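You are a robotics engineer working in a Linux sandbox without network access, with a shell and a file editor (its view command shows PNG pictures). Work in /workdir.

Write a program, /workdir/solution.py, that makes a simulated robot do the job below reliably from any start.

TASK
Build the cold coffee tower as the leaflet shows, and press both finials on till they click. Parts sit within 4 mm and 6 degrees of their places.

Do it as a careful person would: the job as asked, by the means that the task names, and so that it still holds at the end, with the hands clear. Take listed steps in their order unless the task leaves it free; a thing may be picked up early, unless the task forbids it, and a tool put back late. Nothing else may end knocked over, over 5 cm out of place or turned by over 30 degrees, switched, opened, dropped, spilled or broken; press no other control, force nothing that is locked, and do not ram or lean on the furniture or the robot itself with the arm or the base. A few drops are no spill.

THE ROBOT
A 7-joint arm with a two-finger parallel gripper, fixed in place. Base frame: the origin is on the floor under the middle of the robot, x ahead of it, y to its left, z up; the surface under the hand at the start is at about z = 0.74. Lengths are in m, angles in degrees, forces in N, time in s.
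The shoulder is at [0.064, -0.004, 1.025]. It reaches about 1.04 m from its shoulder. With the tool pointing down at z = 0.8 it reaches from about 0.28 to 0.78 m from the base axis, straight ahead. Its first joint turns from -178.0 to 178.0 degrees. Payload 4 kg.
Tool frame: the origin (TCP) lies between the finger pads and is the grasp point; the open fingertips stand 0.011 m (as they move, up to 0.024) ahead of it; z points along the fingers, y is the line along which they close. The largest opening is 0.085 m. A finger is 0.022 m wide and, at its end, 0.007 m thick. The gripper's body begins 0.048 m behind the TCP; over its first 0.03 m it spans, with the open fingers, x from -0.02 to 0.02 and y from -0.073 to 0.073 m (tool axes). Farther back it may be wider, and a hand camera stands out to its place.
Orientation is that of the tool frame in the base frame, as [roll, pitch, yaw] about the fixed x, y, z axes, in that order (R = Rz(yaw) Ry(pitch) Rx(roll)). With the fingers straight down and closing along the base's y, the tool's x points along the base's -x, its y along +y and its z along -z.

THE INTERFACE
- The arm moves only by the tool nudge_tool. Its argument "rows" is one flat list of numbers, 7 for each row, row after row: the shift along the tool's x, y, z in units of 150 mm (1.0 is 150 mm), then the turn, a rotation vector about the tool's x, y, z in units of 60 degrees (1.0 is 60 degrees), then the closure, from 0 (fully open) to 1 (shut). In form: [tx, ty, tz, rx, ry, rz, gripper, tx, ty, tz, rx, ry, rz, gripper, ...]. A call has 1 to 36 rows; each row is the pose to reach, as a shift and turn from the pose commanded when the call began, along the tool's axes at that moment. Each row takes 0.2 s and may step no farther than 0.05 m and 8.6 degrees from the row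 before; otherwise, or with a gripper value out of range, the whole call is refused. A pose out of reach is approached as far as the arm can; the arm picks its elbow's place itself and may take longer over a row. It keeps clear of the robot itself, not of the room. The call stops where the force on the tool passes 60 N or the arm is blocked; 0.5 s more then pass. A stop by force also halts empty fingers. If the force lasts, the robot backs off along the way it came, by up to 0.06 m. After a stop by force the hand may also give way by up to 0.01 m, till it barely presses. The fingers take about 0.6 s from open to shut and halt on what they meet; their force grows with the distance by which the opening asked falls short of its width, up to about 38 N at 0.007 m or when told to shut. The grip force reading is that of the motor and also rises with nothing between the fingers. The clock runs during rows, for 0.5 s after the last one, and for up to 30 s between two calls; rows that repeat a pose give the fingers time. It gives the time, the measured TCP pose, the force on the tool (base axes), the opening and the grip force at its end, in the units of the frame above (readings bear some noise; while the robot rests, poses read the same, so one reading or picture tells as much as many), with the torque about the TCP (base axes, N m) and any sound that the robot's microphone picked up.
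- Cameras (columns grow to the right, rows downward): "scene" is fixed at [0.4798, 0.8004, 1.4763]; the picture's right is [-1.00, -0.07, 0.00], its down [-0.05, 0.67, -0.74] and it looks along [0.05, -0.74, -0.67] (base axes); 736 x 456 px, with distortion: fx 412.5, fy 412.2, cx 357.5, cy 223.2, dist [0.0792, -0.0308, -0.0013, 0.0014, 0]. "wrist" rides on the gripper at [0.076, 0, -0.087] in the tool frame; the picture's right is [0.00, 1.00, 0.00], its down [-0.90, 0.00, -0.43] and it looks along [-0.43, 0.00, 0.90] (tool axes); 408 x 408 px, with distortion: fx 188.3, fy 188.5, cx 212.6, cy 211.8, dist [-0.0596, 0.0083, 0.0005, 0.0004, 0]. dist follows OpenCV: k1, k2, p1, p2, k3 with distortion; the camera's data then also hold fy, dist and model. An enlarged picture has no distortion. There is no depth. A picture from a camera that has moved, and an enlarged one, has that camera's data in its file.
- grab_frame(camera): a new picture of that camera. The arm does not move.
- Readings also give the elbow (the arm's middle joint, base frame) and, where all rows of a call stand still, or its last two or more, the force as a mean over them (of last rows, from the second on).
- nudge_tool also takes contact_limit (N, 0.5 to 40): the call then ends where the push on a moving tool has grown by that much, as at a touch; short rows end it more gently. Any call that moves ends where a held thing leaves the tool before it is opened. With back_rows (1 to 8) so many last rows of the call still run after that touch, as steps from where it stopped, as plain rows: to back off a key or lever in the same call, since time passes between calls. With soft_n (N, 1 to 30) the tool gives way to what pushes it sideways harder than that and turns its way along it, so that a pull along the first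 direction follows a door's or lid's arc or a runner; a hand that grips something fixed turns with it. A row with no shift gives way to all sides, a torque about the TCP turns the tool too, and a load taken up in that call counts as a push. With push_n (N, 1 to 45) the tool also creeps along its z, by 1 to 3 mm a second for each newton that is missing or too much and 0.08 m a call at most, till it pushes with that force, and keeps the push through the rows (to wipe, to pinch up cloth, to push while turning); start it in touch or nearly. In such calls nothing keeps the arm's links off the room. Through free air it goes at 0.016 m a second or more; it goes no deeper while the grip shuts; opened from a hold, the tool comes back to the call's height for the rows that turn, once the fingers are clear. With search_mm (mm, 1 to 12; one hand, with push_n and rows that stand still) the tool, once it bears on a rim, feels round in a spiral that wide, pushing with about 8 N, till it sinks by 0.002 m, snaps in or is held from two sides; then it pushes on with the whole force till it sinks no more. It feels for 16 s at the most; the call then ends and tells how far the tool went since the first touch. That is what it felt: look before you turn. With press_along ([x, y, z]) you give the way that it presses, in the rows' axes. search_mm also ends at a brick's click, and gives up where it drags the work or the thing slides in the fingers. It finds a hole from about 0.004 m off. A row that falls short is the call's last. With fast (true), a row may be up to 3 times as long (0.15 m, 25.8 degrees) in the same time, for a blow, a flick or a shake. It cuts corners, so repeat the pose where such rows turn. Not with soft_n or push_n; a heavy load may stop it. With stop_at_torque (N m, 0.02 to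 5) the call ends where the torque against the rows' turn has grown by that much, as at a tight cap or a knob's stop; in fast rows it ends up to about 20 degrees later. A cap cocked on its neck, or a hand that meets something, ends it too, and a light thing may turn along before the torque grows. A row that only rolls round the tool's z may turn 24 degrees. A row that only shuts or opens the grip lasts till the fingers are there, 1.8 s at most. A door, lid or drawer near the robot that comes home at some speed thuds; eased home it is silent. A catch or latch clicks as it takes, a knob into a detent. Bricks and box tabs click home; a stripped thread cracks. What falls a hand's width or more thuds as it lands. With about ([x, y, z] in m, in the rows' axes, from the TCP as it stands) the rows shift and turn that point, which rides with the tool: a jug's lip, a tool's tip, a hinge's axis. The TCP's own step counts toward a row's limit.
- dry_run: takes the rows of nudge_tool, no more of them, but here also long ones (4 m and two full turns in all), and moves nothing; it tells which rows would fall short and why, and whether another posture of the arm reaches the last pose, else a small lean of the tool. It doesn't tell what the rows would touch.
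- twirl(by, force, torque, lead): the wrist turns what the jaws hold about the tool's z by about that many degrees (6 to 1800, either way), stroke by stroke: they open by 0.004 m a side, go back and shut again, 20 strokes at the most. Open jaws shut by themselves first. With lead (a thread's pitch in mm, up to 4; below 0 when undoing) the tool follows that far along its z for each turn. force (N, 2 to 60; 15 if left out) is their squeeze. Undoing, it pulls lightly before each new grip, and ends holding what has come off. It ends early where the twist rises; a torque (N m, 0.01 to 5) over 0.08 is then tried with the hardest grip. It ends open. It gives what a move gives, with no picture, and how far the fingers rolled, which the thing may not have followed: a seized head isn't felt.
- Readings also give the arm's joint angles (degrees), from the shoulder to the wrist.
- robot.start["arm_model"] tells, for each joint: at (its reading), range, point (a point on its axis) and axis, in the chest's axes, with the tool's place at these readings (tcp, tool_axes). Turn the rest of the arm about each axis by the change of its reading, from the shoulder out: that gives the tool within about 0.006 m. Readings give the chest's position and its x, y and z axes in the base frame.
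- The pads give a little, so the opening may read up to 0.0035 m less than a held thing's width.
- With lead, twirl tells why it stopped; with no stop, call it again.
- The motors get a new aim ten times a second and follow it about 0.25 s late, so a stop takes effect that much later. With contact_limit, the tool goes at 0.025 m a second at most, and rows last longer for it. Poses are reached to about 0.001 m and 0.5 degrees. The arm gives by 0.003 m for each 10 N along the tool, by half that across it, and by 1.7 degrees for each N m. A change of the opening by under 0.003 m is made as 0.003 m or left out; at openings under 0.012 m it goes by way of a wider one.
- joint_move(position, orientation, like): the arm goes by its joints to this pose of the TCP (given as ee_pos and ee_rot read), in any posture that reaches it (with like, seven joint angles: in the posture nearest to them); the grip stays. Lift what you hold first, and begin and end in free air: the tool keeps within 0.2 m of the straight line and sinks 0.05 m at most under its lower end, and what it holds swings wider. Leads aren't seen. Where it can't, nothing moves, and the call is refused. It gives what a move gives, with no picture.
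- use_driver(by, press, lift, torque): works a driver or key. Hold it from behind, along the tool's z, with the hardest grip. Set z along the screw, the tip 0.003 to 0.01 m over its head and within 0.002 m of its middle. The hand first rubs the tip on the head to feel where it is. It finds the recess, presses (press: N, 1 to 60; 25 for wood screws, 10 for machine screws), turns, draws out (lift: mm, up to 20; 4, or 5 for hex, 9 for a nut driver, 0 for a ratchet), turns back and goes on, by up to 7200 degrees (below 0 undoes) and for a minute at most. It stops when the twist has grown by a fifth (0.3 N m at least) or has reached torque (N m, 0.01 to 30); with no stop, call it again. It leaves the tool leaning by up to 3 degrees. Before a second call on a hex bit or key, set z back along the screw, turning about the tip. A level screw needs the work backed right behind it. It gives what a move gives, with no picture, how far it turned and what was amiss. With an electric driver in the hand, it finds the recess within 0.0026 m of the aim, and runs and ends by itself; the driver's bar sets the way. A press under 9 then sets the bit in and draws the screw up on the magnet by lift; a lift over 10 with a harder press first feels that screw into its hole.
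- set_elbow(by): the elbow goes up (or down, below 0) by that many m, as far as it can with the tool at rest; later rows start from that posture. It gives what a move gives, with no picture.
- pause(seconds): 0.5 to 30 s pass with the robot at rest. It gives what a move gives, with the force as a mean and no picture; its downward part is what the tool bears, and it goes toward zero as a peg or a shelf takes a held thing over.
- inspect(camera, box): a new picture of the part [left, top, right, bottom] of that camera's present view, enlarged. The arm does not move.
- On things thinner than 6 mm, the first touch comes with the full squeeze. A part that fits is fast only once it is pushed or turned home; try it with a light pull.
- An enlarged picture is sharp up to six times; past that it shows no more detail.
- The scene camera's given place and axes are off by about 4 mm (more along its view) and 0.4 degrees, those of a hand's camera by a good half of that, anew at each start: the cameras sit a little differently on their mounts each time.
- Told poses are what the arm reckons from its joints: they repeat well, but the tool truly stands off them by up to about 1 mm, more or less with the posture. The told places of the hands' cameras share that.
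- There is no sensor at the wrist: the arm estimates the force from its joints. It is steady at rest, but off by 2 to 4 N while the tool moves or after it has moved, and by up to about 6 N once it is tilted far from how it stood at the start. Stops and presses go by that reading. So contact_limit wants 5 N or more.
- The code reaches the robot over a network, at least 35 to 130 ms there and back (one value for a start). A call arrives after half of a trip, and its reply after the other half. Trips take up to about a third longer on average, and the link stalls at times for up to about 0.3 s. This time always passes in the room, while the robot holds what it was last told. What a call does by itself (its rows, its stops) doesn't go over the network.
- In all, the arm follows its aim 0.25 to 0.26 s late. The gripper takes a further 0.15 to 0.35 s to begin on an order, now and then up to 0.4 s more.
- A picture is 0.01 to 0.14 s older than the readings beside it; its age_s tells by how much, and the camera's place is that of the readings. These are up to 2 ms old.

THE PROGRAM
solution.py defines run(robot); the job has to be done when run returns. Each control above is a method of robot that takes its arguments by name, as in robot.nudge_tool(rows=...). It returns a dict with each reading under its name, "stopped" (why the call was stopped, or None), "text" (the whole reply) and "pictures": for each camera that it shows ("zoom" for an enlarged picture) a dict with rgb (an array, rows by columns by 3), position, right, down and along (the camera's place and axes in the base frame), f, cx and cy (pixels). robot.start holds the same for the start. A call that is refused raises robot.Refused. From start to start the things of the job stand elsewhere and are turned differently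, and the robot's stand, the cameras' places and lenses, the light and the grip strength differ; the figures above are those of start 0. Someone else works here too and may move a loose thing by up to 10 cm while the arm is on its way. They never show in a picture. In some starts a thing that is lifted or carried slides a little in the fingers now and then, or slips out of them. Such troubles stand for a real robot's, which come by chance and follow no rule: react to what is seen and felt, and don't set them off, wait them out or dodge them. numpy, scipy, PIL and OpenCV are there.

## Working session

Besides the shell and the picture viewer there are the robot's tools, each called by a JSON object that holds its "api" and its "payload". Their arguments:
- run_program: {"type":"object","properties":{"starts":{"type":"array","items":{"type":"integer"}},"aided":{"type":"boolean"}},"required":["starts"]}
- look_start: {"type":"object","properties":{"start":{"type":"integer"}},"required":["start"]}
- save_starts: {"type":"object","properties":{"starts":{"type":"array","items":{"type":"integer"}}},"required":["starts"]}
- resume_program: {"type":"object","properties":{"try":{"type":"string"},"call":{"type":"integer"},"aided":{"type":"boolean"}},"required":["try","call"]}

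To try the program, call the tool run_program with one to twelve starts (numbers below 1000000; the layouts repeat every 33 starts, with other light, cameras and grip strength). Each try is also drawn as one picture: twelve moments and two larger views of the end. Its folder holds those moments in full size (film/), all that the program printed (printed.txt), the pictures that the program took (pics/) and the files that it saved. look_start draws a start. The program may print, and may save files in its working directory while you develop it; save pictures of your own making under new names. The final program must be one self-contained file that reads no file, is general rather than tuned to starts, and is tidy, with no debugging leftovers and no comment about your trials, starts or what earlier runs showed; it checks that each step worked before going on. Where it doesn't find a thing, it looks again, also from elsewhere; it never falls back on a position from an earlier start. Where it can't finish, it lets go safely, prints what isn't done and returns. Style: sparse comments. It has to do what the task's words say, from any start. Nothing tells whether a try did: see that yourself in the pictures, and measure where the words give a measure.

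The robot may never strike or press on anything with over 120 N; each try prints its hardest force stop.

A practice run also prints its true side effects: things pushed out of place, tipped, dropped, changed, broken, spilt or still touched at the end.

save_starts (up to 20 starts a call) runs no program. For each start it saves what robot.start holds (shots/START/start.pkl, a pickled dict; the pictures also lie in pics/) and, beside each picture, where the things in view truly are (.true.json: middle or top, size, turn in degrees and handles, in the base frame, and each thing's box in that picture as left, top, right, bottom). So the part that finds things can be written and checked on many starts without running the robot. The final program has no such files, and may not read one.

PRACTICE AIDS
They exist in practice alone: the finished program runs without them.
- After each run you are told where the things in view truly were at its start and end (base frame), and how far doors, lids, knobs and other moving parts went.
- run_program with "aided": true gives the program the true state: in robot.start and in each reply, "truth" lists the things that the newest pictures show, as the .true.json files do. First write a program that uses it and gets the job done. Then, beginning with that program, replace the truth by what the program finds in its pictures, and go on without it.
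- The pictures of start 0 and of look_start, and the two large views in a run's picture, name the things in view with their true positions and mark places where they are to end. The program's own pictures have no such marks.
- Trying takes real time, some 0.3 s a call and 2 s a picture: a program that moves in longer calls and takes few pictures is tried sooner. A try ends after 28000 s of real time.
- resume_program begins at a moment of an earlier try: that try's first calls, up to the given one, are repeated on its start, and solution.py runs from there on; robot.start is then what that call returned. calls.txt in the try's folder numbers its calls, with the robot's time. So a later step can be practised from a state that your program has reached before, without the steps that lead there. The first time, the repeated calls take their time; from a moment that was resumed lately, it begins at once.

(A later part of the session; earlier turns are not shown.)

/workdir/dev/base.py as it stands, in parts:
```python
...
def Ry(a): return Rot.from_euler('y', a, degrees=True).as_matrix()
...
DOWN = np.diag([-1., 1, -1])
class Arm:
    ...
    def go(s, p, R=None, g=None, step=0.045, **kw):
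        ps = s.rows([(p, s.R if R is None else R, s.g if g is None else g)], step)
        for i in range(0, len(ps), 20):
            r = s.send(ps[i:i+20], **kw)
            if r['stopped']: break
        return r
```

{"api": "run_program", "payload": {"starts": [0]}}

```text
start 0: the program ran to its end; ended at 5 s after 10 calls; force stops 0; side effects: none; picture: runs/005_start0/film.png
truly, at the start (base frame, m): tower base middle [0.542, -0.046, 0.76], turned -9.0 degrees; medium post middle [0.647, 0.235, 0.812], turned -90.0 degrees; medium post middle [0.647, 0.185, 0.812], turned -90.0 degrees; tower shelf middle [0.498, 0.133, 0.746], turned -165.0 degrees; short post middle [0.541, 0.339, 0.792], turned 34.0 degrees; short post middle [0.739, 0.103, 0.78], turned 125.0 degrees; tower shelf middle [0.446, 0.248, 0.746], turned -14.0 degrees; long post middle [0.646, 0.335, 0.824], turned -90.0 degrees; long post middle [0.647, 0.285, 0.824], turned -90.0 degrees; tower shelf middle [0.501, 0.347, 0.746], turned -3.0 degrees; small carafe middle [0.454, -0.193, 0.776], turned 86.0 degrees; china funnel middle [0.686, -0.52, 0.766], turned 62.0 degrees; amber beaker middle [0.735, -0.358, 0.778], turned 59.0 degrees; grounds basket middle [0.402, -0.354, 0.768], turned -168.0 degrees; spreader disc middle [0.544, -0.482, 0.748], turned -54.0 degrees; drip valve middle [0.547, -0.268, 0.764], turned 29.0 degrees
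truly, at the end (base frame, m): tower base middle [0.542, -0.046, 0.76], turned -9.0 degrees; medium post middle [0.647, 0.235, 0.812], turned -90.0 degrees; medium post middle [0.647, 0.185, 0.812], turned -90.0 degrees; tower shelf middle [0.498, 0.133, 0.746], turned -165.0 degrees; short post middle [0.541, 0.339, 0.792], turned 34.0 degrees; short post middle [0.739, 0.103, 0.78], turned 125.0 degrees; tower shelf middle [0.446, 0.248, 0.746], turned -14.0 degrees; long post middle [0.646, 0.335, 0.824], turned -90.0 degrees; long post middle [0.647, 0.285, 0.824], turned -90.0 degrees; tower shelf middle [0.501, 0.347, 0.746], turned -3.0 degrees; small carafe middle [0.454, -0.193, 0.776], turned 86.0 degrees; china funnel middle [0.686, -0.52, 0.766], turned 62.0 degrees; amber beaker middle [0.735, -0.358, 0.778], turned 59.0 degrees; grounds basket middle [0.402, -0.354, 0.768], turned -168.0 degrees; spreader disc middle [0.544, -0.482, 0.748], turned -54.0 degrees; drip valve middle [0.547, -0.268, 0.764], turned 29.0 degrees
time: 2.6
ee_pos: [0.6601, 0.0199, 1.0493]
ee_rot: [179.8, -0.2, -179.9]
ft_force: [-0.9, 1.1, -0.3]
wrist_torque: [-0.06, -0.13, -0.1]
finger_gap: 0.0851
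grasp_force: 0.1
joint angles: [-1.3, 43.7, -8.8, 41.4, 5.9, 95.4, 175.6]
elbow: [0.35, -0.0121, 1.3299]
joints allow a turn about the tool's z of: [360.0, 0.0]
chest position: [0.0001, 0.0, 1.0248]
chest axes: [[1.0, -0.0001, 0.0], [0.0001, 1.0, -0.0001], [0.0, 0.0001, 1.0]] []
time: 4.4
ee_pos: [0.6804, 0.0203, 1.0009]
ee_rot: [-179.8, 34.9, -179.8]
ft_force: [2.6, -0.1, -1.4]
wrist_torque: [-0.1, -0.12, -0.39]
finger_gap: 0.0851
grasp_force: 0.1
joint angles: [-14.8, 26.2, -25.0, 95.0, 29.0, 28.5, 153.9]
elbow: [0.236, -0.053, 1.4031]
joints allow a turn about the tool's z of: [360.0, -50.0]
chest position: [0.0001, 0.0, 1.0248]
chest axes: [[1.0, 0.0, 0.0], [0.0, 1.0, 0.0], [0.0, 0.0, 1.0]]
```

```bash
cd /workdir; ls runs/005_start0/pics
```

```text
000_scene.json
000_scene.png
000_wrist.json
000_wrist.png
003_wrist.json
003_wrist.png
004_zoom.json
004_zoom.png
005_zoom.json
005_zoom.png
006_zoom.json
006_zoom.png
007_zoom.json
007_zoom.png
008_zoom.json
008_zoom.png
009_zoom.json
009_zoom.png
010_zoom.json
010_zoom.png
```

View /workdir/runs/005_start0/pics/002_zoom.png

```text
The path /workdir/runs/005_start0/pics/002_zoom.png does not exist. Please provide a valid path.
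```

View /workdir/runs/005_start0/pics/004_zoom.png

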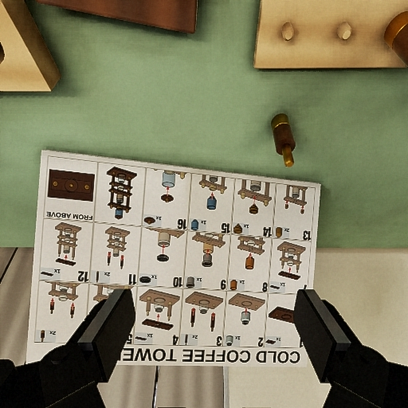

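View /workdir/runs/005_start0/pics/003_wrist.png

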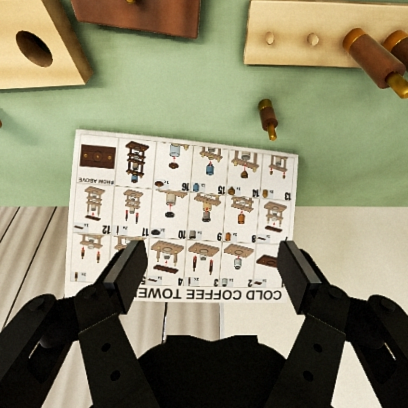

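```bash
cd /workdir; cat dev/base.py > solution.py; cat >> solution.py <<'E'
def run(robot):
    a=Arm(robot)
    r=a.go([0.66,0.02,1.05],DOWN)
    r=a.go([0.72,0.02,1.06],Ry(-55)@DOWN)
    print(r['text'])
    robot.grab_frame(camera='wrist')
    for y in range(30,250,55):
        for x in range(50,320,55):
            robot.inspect(camera='wrist',box=[x,y,x+68,y+68])
E
```

```text
(no output)
```

{"api": "run_program", "payload": {"starts": [0]}}

```text
start 0: the program ran to its end; ended at 8 s after 23 calls; force stops 0; side effects: none; picture: runs/006_start0/film.png
truly, at the start (base frame, m): tower base middle [0.542, -0.046, 0.76], turned -9.0 degrees; medium post middle [0.647, 0.235, 0.812], turned -90.0 degrees; medium post middle [0.647, 0.185, 0.812], turned -90.0 degrees; tower shelf middle [0.498, 0.133, 0.746], turned -165.0 degrees; short post middle [0.541, 0.339, 0.792], turned 34.0 degrees; short post middle [0.739, 0.103, 0.78], turned 125.0 degrees; tower shelf middle [0.446, 0.248, 0.746], turned -14.0 degrees; long post middle [0.646, 0.335, 0.824], turned -90.0 degrees; long post middle [0.647, 0.285, 0.824], turned -90.0 degrees; tower shelf middle [0.501, 0.347, 0.746], turned -3.0 degrees; small carafe middle [0.454, -0.193, 0.776], turned 86.0 degrees; china funnel middle [0.686, -0.52, 0.766], turned 62.0 degrees; amber beaker middle [0.735, -0.358, 0.778], turned 59.0 degrees; grounds basket middle [0.402, -0.354, 0.768], turned -168.0 degrees; spreader disc middle [0.544, -0.482, 0.748], turned -54.0 degrees; drip valve middle [0.547, -0.268, 0.764], turned 29.0 degrees
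truly, at the end (base frame, m): tower base middle [0.542, -0.046, 0.76], turned -9.0 degrees; medium post middle [0.647, 0.235, 0.812], turned -90.0 degrees; medium post middle [0.647, 0.185, 0.812], turned -90.0 degrees; tower shelf middle [0.498, 0.133, 0.746], turned -165.0 degrees; short post middle [0.541, 0.339, 0.792], turned 34.0 degrees; short post middle [0.739, 0.103, 0.78], turned 125.0 degrees; tower shelf middle [0.446, 0.248, 0.746], turned -14.0 degrees; long post middle [0.646, 0.335, 0.824], turned -90.0 degrees; long post middle [0.647, 0.285, 0.824], turned -90.0 degrees; tower shelf middle [0.501, 0.347, 0.746], turned -3.0 degrees; small carafe middle [0.454, -0.193, 0.776], turned 86.0 degrees; china funnel middle [0.686, -0.52, 0.766], turned 62.0 degrees; amber beaker middle [0.735, -0.358, 0.778], turned 59.0 degrees; grounds basket middle [0.402, -0.354, 0.768], turned -168.0 degrees; spreader disc middle [0.544, -0.482, 0.748], turned -54.0 degrees; drip valve middle [0.547, -0.268, 0.764], turned 29.0 degrees
time: 6.5
ee_pos: [0.7197, 0.0196, 1.0595]
ee_rot: [179.7, 55.0, 179.7]
ft_force: [1.9, 0.6, -1.7]
wrist_torque: [-0.16, -0.58, -0.65]
finger_gap: 0.0851
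grasp_force: 0.1
joint angles: [6.9, 20.7, 5.8, 104.4, 36.7, -0.1, 140.6]
elbow: [0.209, 0.0129, 1.4181]
joints allow a turn about the tool's z of: [360.0, -170.0]
chest position: [0.0001, 0.0, 1.0248]
chest axes: [[1.0, 0.0, 0.0], [0.0, 1.0, 0.0], [0.0, 0.0, 1.0]]
```

```bash
cd /workdir; python3 - <<'E'
import json,glob,cv2,numpy as np
F=188.3*6
W=np.zeros((1700,2300,3),np.uint8)
for f in sorted(glob.glob('runs/006_start0/pics/*zoom.json')):
    j=json.load(open(f)); im=cv2.imread(f[:-4]+'png')
    s=F/j['f']
    M=np.array([[s,0,-j['cx']*s+1100],[0,s,-j['cy']*s+1200]])
    w=cv2.warpAffine(im,M,(2300,1700)); m=cv2.warpAffine(np.full(im.shape[:2],255,np.uint8),M,(2300,1700))==255
    W[m]=w[m]
print(j,im.shape)
cv2.imwrite('pics/leaf.png',W[::-1,::-1])
E
```

```text
{'position': [0.6056, 0.02, 1.0463], 'right': [0.0003, 1.0, 0.0044], 'down': [0.1645, -0.0044, 0.9863], 'along': [0.9863, 0.0004, -0.1645], 'f': 1076.2, 'cx': -330.0, 'cy': 103.1, 'age_s': 0.081} (408, 408, 3)
```

View /workdir/pics/leaf.png

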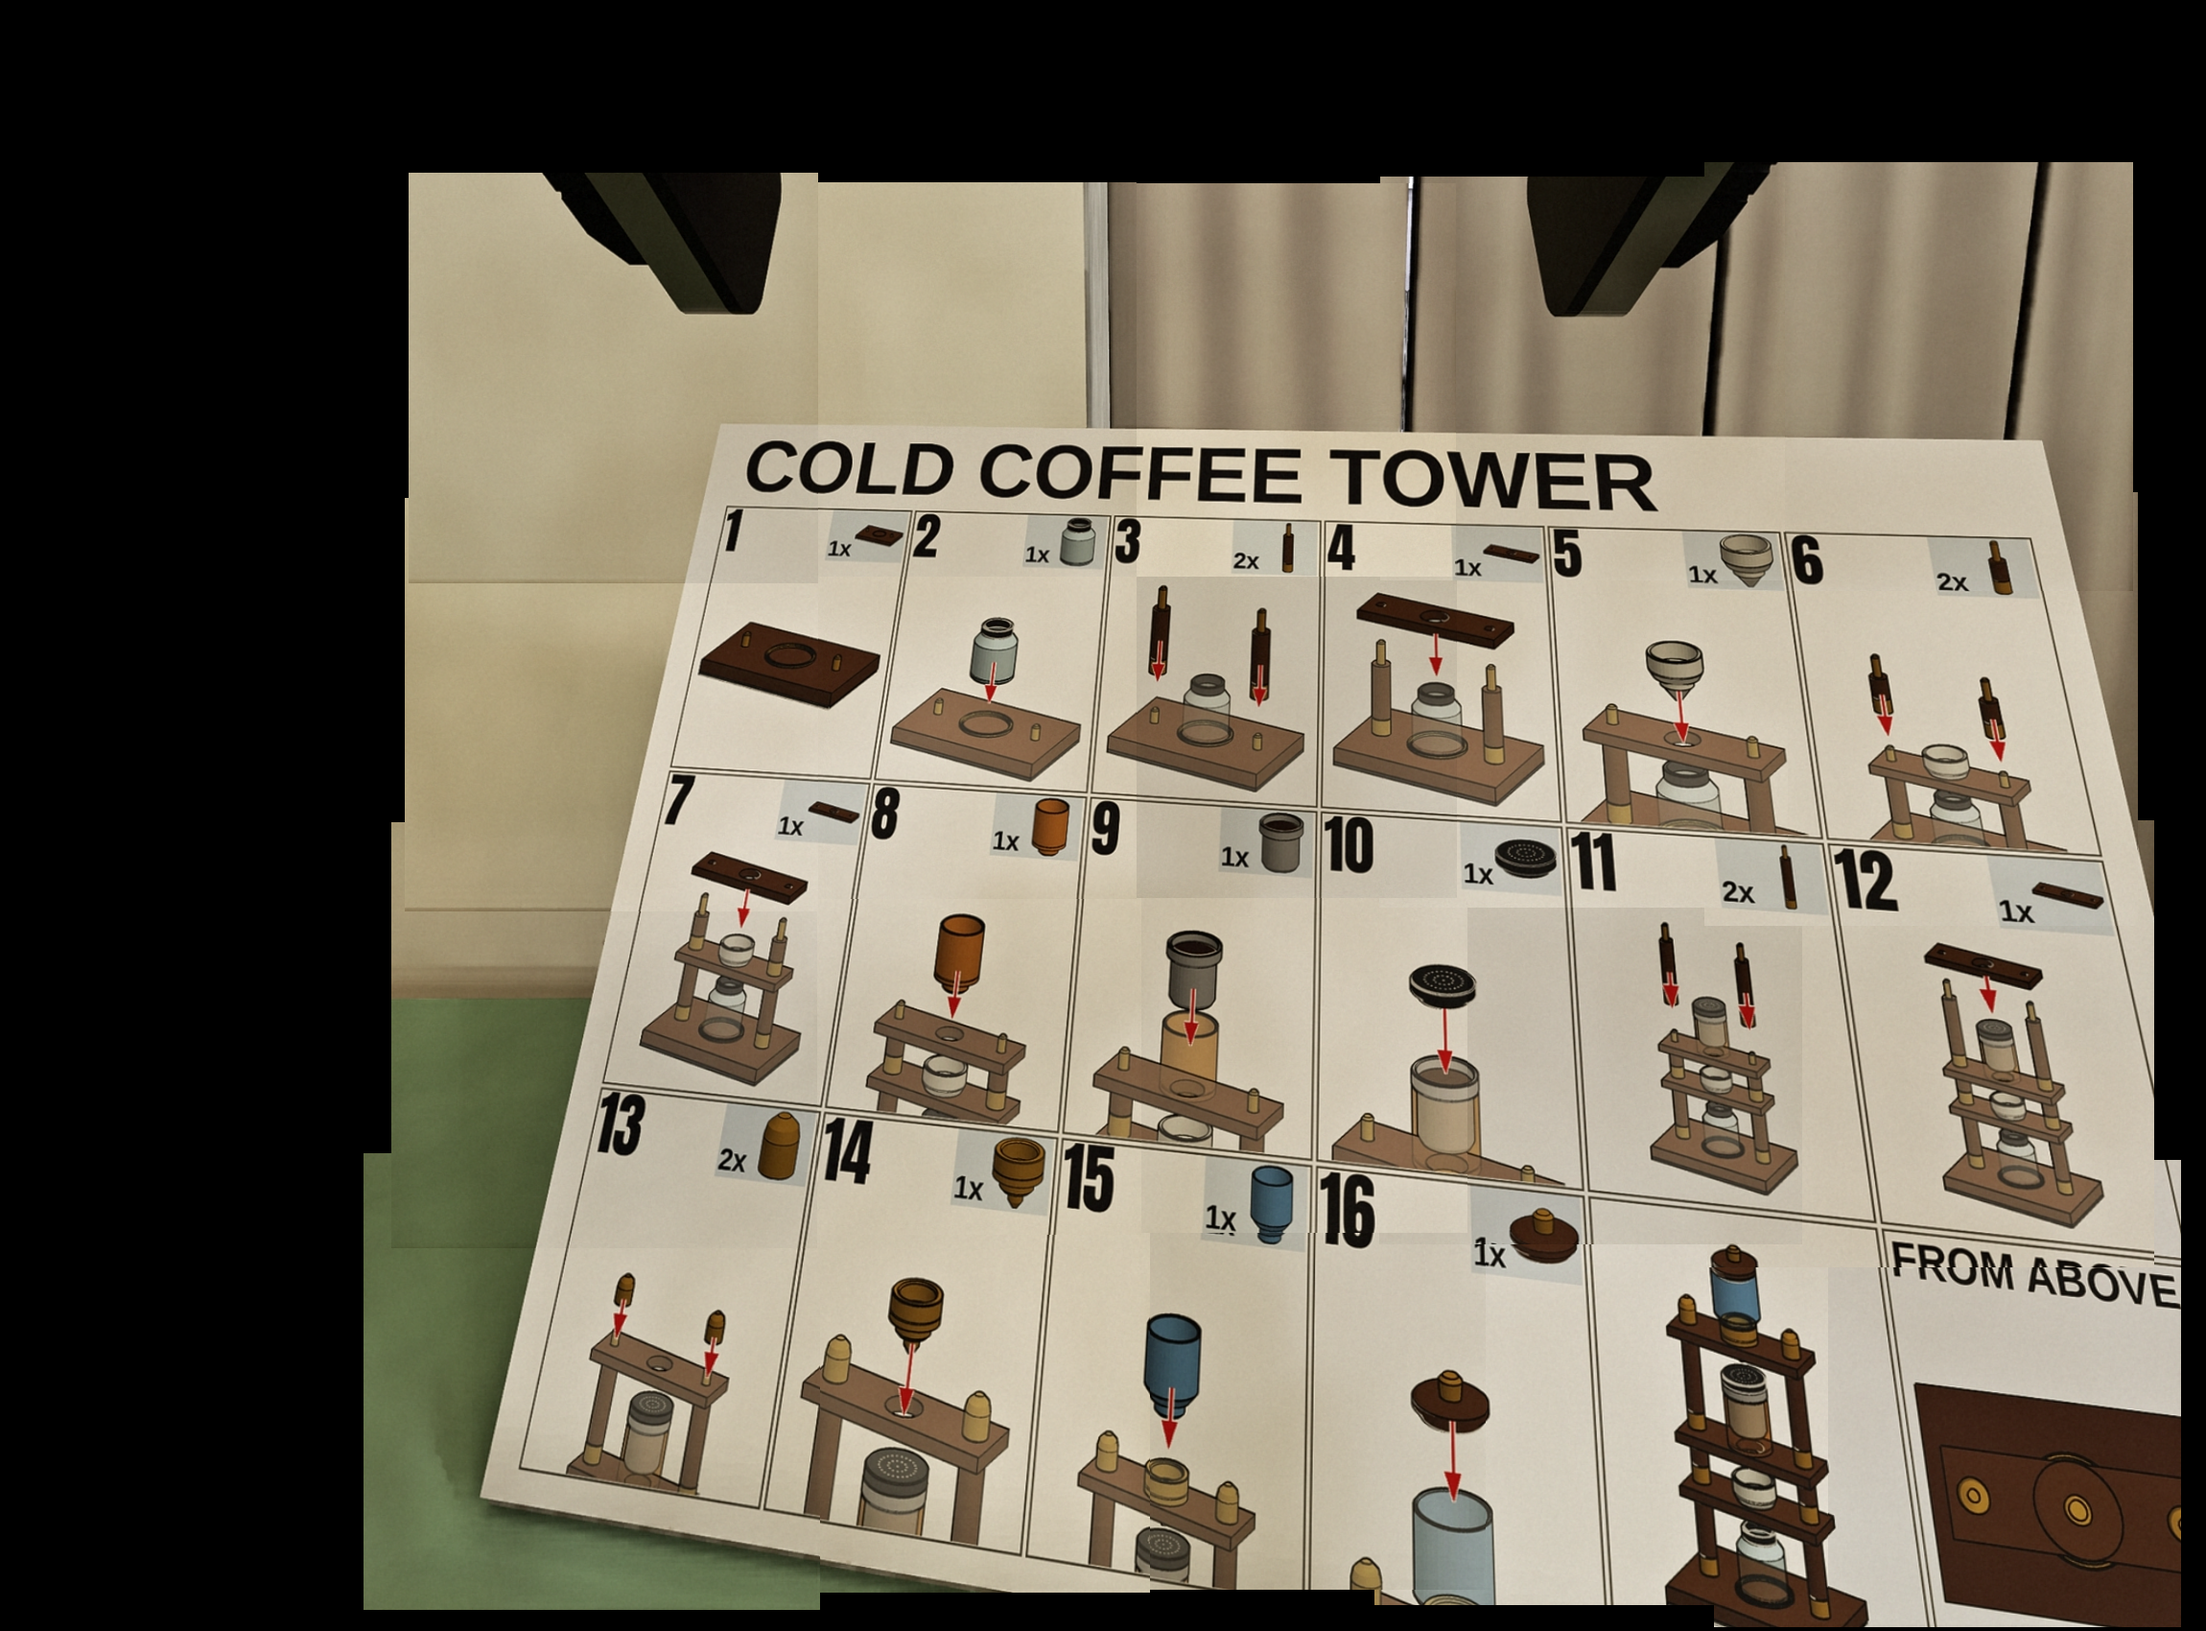

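```bash
cd /workdir; python3 - <<'E'
import json,collections
names=collections.Counter()
for s in range(33):
    T={}
    for c in('scene','wrist'):
        for t in json.load(open(f'shots/{s}/pics/000_{c}.true.json'))['things']:
            T[(t['name'],tuple(t['centre']))]=t
    odd=[]
    for t in T.values():
        names[t['name']]+=1
        z=t['foot_top_z']
        if t['name']=='tower base': b=t
        if t['name'] in('long post','medium post') and t['tilt']==0 and abs(z[0]-.752)<.002: continue
        if t['tilt']>0 or z[0]>0.741: odd.append(f"{t['name']}@{t['centre'][0]:.2f},{t['centre'][1]:.2f} tilt{t['tilt']} z{z}")
    print(s,len(T),'base',b['centre'][:2],b['yaw'],'|',' ; '.join(odd))
print(names)
E
```

```text
0 16 base [0.542, -0.046] -9.0 | short post@0.54,0.34 tilt0 z[0.752, 0.832]
1 16 base [0.448, -0.04] -93.0 | china funnel@0.66,-0.03 tilt0 z[0.746, 0.798] ; drip valve@0.66,-0.11 tilt0 z[0.745, 0.793]
2 16 base [0.467, -0.046] -88.0 | 
3 16 base [0.486, -0.105] -95.0 | short post@0.33,0.13 tilt0 z[0.752, 0.832]
4 16 base [0.532, -0.082] 168.0 | short post@0.59,0.06 tilt0 z[0.752, 0.832] ; short post@0.48,0.06 tilt0 z[0.752, 0.832]
5 16 base [0.461, -0.127] -88.0 | short post@0.43,0.16 tilt0 z[0.752, 0.832] ; short post@0.35,0.27 tilt90 z[0.75, 0.776]
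6 16 base [0.442, -0.061] 2.0 | amber beaker@0.54,-0.29 tilt0 z[0.757, 0.834]
7 16 base [0.52, -0.11] -90.0 | 
8 16 base [0.509, 0.031] 5.0 | short post@0.56,0.30 tilt90 z[0.739, 0.764] ; short post@0.55,0.14 tilt90 z[0.735, 0.766] ; amber beaker@0.47,-0.21 tilt90 z[0.735, 0.799]
9 16 base [0.468, -0.009] -90.0 | short post@0.32,0.04 tilt0 z[0.752, 0.832] ; amber beaker@0.33,-0.03 tilt0 z[0.752, 0.829]
10 16 base [0.632, 0.079] 4.0 | short post@0.51,0.42 tilt0 z[0.752, 0.832] ; amber beaker@0.42,0.06 tilt0 z[0.752, 0.829]
11 16 base [0.52, -0.06] -90.0 | 
12 16 base [0.567, -0.066] -88.0 | short post@0.76,0.17 tilt90 z[0.736, 0.766] ; china funnel@0.72,-0.19 tilt56 z[0.718, 0.798]
13 16 base [0.49, -0.013] -87.0 | china funnel@0.63,-0.39 tilt56 z[0.713, 0.802]
14 16 base [0.387, -0.07] 166.0 | short post@0.42,0.35 tilt0 z[0.752, 0.832]
15 16 base [0.458, -0.065] 0.0 | short post@0.50,0.01 tilt72 z[0.738, 0.788]
16 16 base [0.51, -0.02] -173.0 | 
17 16 base [0.44, 0.029] -161.0 | drip valve@0.56,-0.28 tilt53 z[0.72, 0.792]
18 16 base [0.577, -0.074] 27.0 | short post@0.52,0.18 tilt0 z[0.752, 0.832] ; short post@0.46,0.08 tilt0 z[0.752, 0.832] ; china funnel@0.57,-0.48 tilt53 z[0.713, 0.803]
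19 16 base [0.567, -0.068] 5.0 | amber beaker@0.35,-0.36 tilt90 z[0.729, 0.804]
20 16 base [0.458, 0.083] -92.0 | 
21 16 base [0.517, 0.059] 155.0 | 
22 16 base [0.567, -0.106] 5.0 | drip valve@0.66,-0.36 tilt53 z[0.72, 0.792]
23 16 base [0.587, -0.036] 7.0 | 
24 16 base [0.423, 0.029] -179.0 | 
25 16 base [0.51, 0.101] -94.0 | 
26 16 base [0.435, 0.025] -87.0 | 
27 16 base [0.497, -0.119] -87.0 | short post@0.37,0.05 tilt0 z[0.752, 0.832] ; amber beaker@0.73,-0.31 tilt90 z[0.73, 0.804]
28 16 base [0.513, -0.07] 1.0 | short post@0.37,-0.17 tilt0 z[0.752, 0.832]
29 16 base [0.478, -0.012] -85.0 | 
30 16 base [0.612, 0.001] -175.0 | amber beaker@0.53,-0.14 tilt90 z[0.735, 0.799]
31 16 base [0.454, 0.025] 176.0 | 
32 16 base [0.505, -0.112] -86.0 | amber beaker@0.47,-0.35 tilt90 z[0.735, 0.799]
Counter({'tower shelf': 99, 'medium post': 66, 'short post': 66, 'long post': 66, 'tower base': 33, 'small carafe': 33, 'china funnel': 33, 'amber beaker': 33, 'grounds basket': 33, 'spreader disc': 33, 'drip valve': 33})
```

View /workdir/pics/sheet1.png

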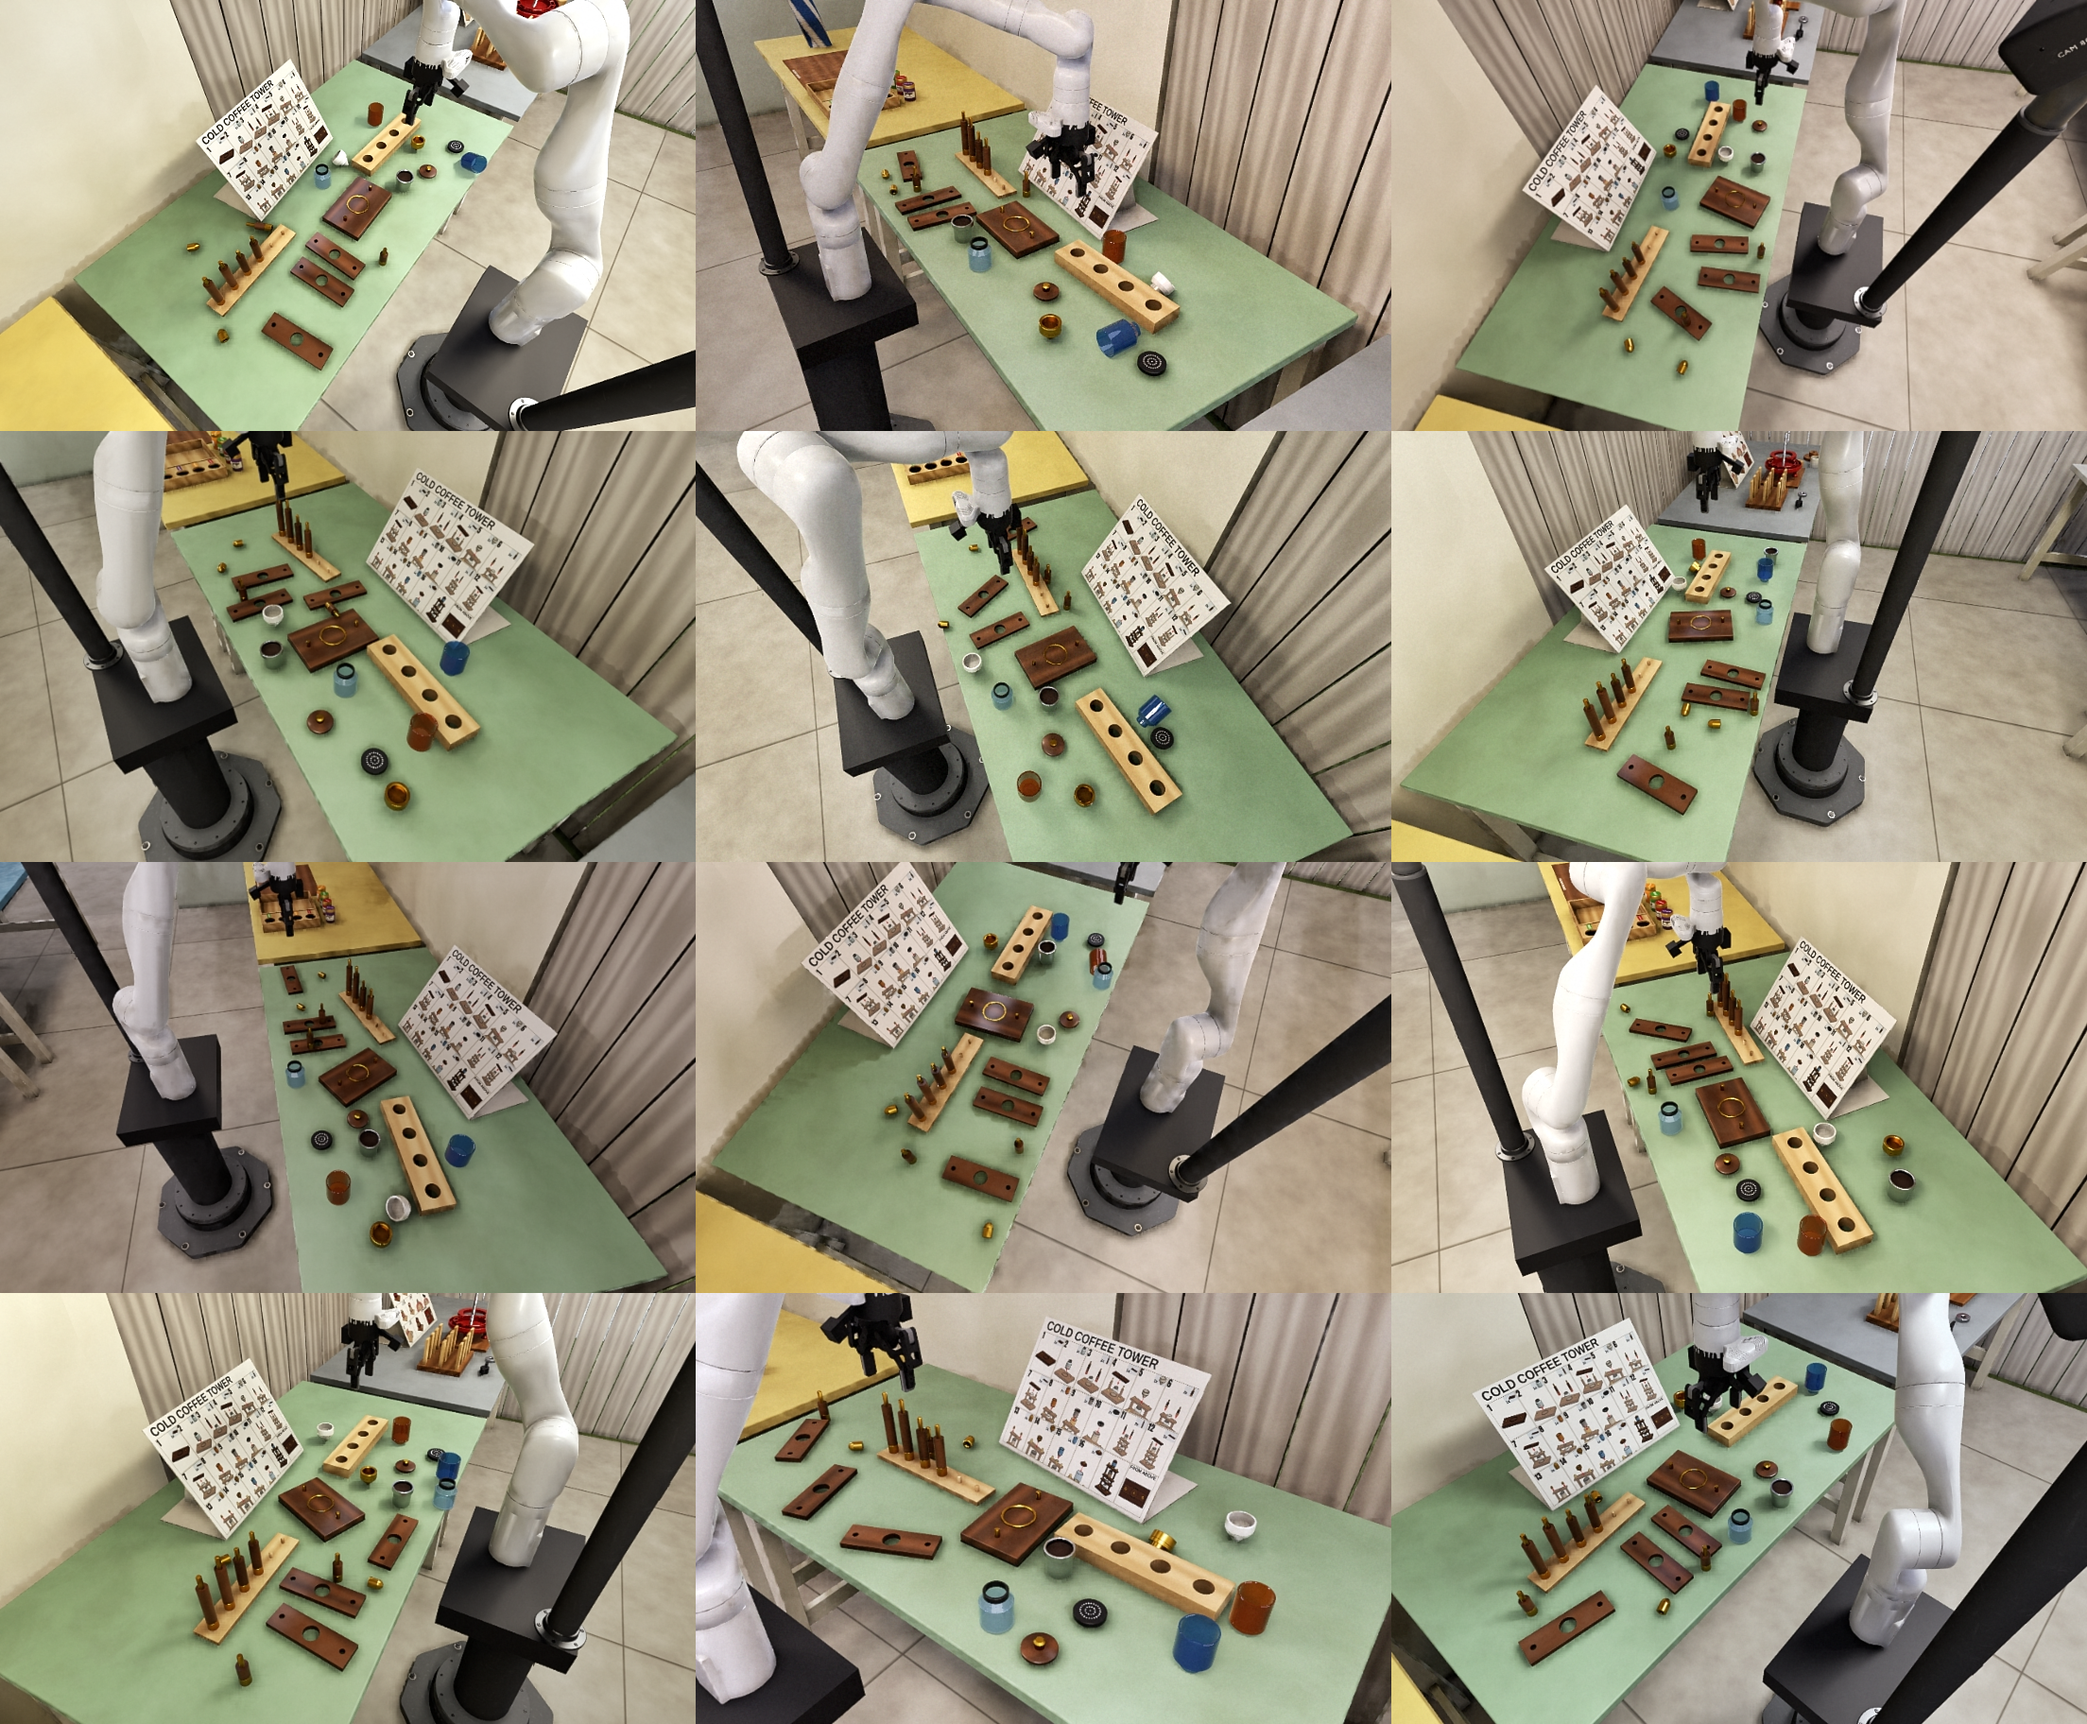

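View /workdir/pics/sheet2.png

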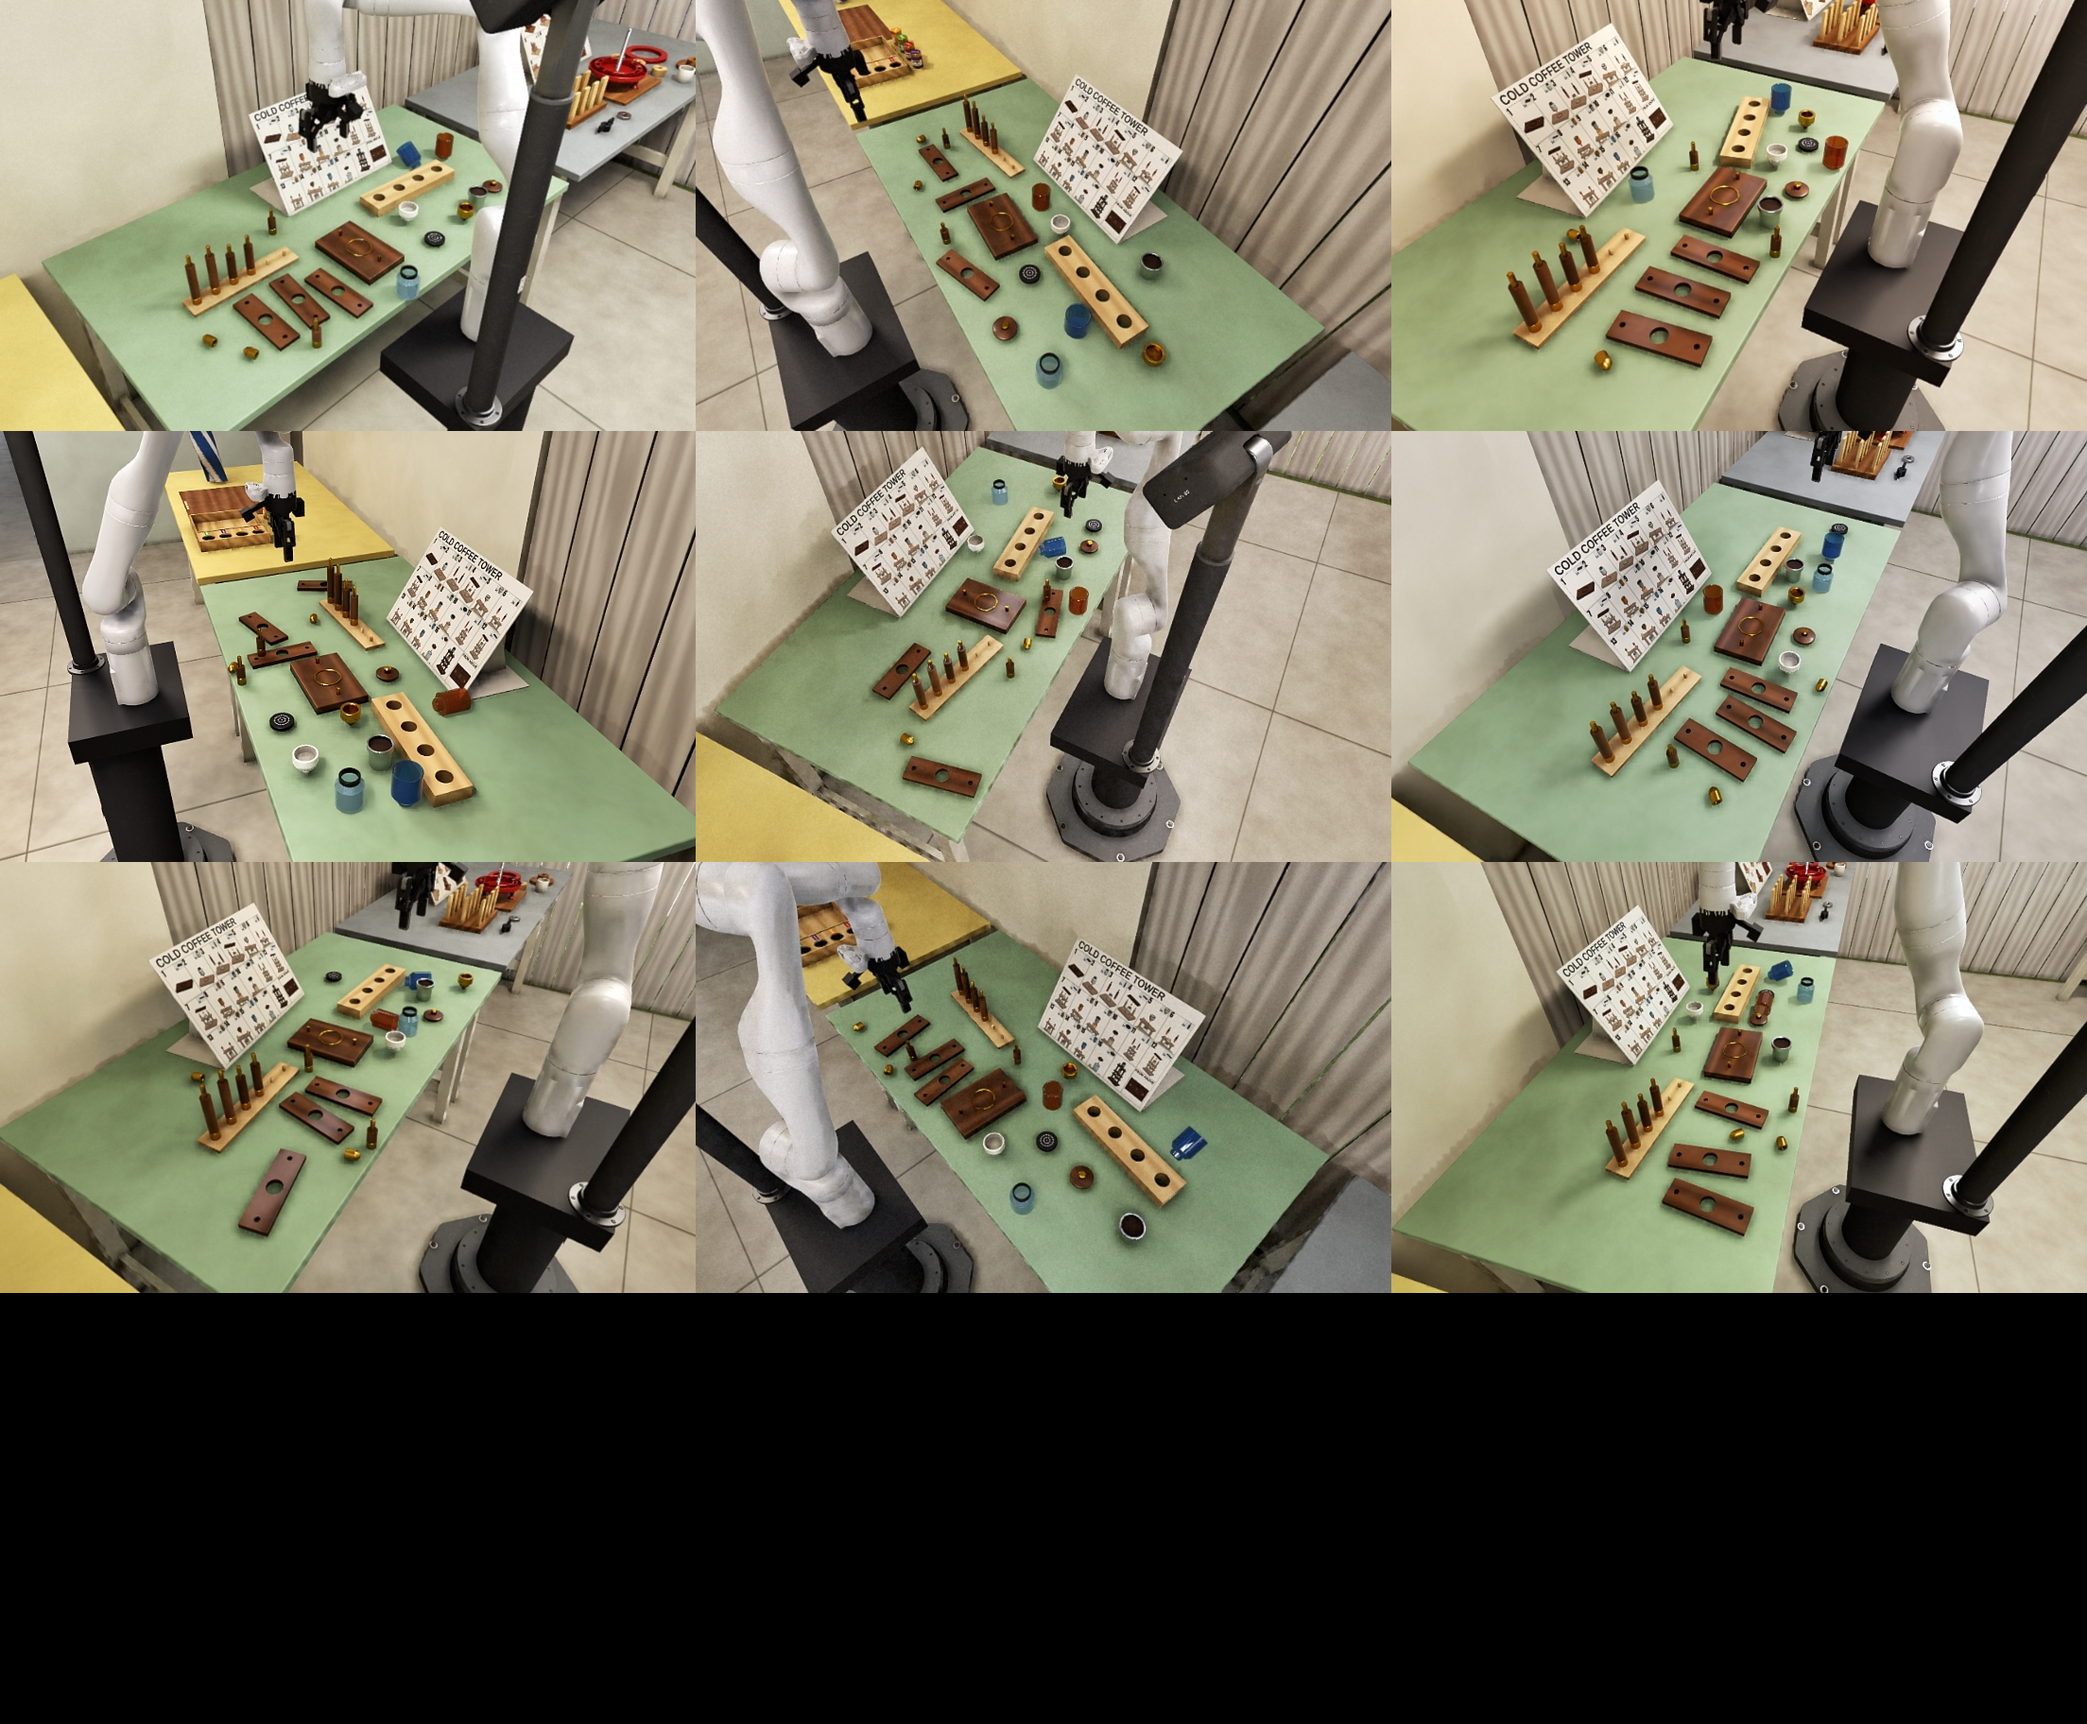

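```bash
cd /workdir; pip list 2>/dev/null | head -40; which gcc g++ cc
python3 - <<'E'
import pickle,numpy as np
for s in (0,1,5):
    d=pickle.load(open(f'/workdir/shots/{s}/start.pkl','rb'))
    print(d['arm_model']['range'], d['arm_model']['point'][0], d['pictures']['wrist']['dist'], d['pictures']['wrist']['cx'])
    from scipy.spatial.transform import Rotation as Rot
    R=Rot.from_euler('xyz',d['ee_rot'],degrees=True).as_matrix(); w=d['pictures']['wrist']
    print(R.T@(w['position']-d['ee_pos']), R.T@w['right'],R.T@w['along'])
E
```

```text
[[-175.0, 175.0], [-126.0, 126.0], [-175.0, 175.0], [2.0, 145.0], [-175.0, 175.0], [-117.0, 117.0], [-175.0, 175.0]] [0.06, 0.0, -0.1284] [-0.0596  0.0083  0.0005  0.0004  0.    ] 212.6
[ 0.07525075  0.00011106 -0.08656912] [ 4.09498734e-04  1.00000582e+00 -1.84462678e-03] [-0.43187851  0.00187216  0.90194571]
[[-175.0, 175.0], [-126.0, 126.0], [-175.0, 175.0], [2.0, 145.0], [-175.0, 175.0], [-117.0, 117.0], [-175.0, 175.0]] [0.06, 0.0, -0.1284] [-0.0596  0.0083  0.0005  0.0004  0.    ] 212.6
[ 7.52e-02  1.00e-04 -8.67e-02] [ 0.0021  1.     -0.0021] [-0.4311  0.0027  0.9023]
[[-175.0, 175.0], [-126.0, 126.0], [-175.0, 175.0], [2.0, 145.0], [-175.0, 175.0], [-117.0, 117.0], [-175.0, 175.0]] [0.06, 0.0, -0.1284] [-0.0596  0.0083  0.0005  0.0004  0.    ] 212.6
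[ 0.07649759 -0.00035144 -0.08676707] [ 1.00383362e-03  1.00000039e+00 -6.48827389e-04] [-0.43105263  0.000975    0.90240983]which: no gcc in (/usr/local/sbin:/usr/local/bin:/usr/sbin:/usr/bin:/sbin:/bin)
which: no g++ in (/usr/local/sbin:/usr/local/bin:/usr/sbin:/usr/bin:/sbin:/bin)
which: no cc in (/usr/local/sbin:/usr/local/bin:/usr/sbin:/usr/bin:/sbin:/bin)
```

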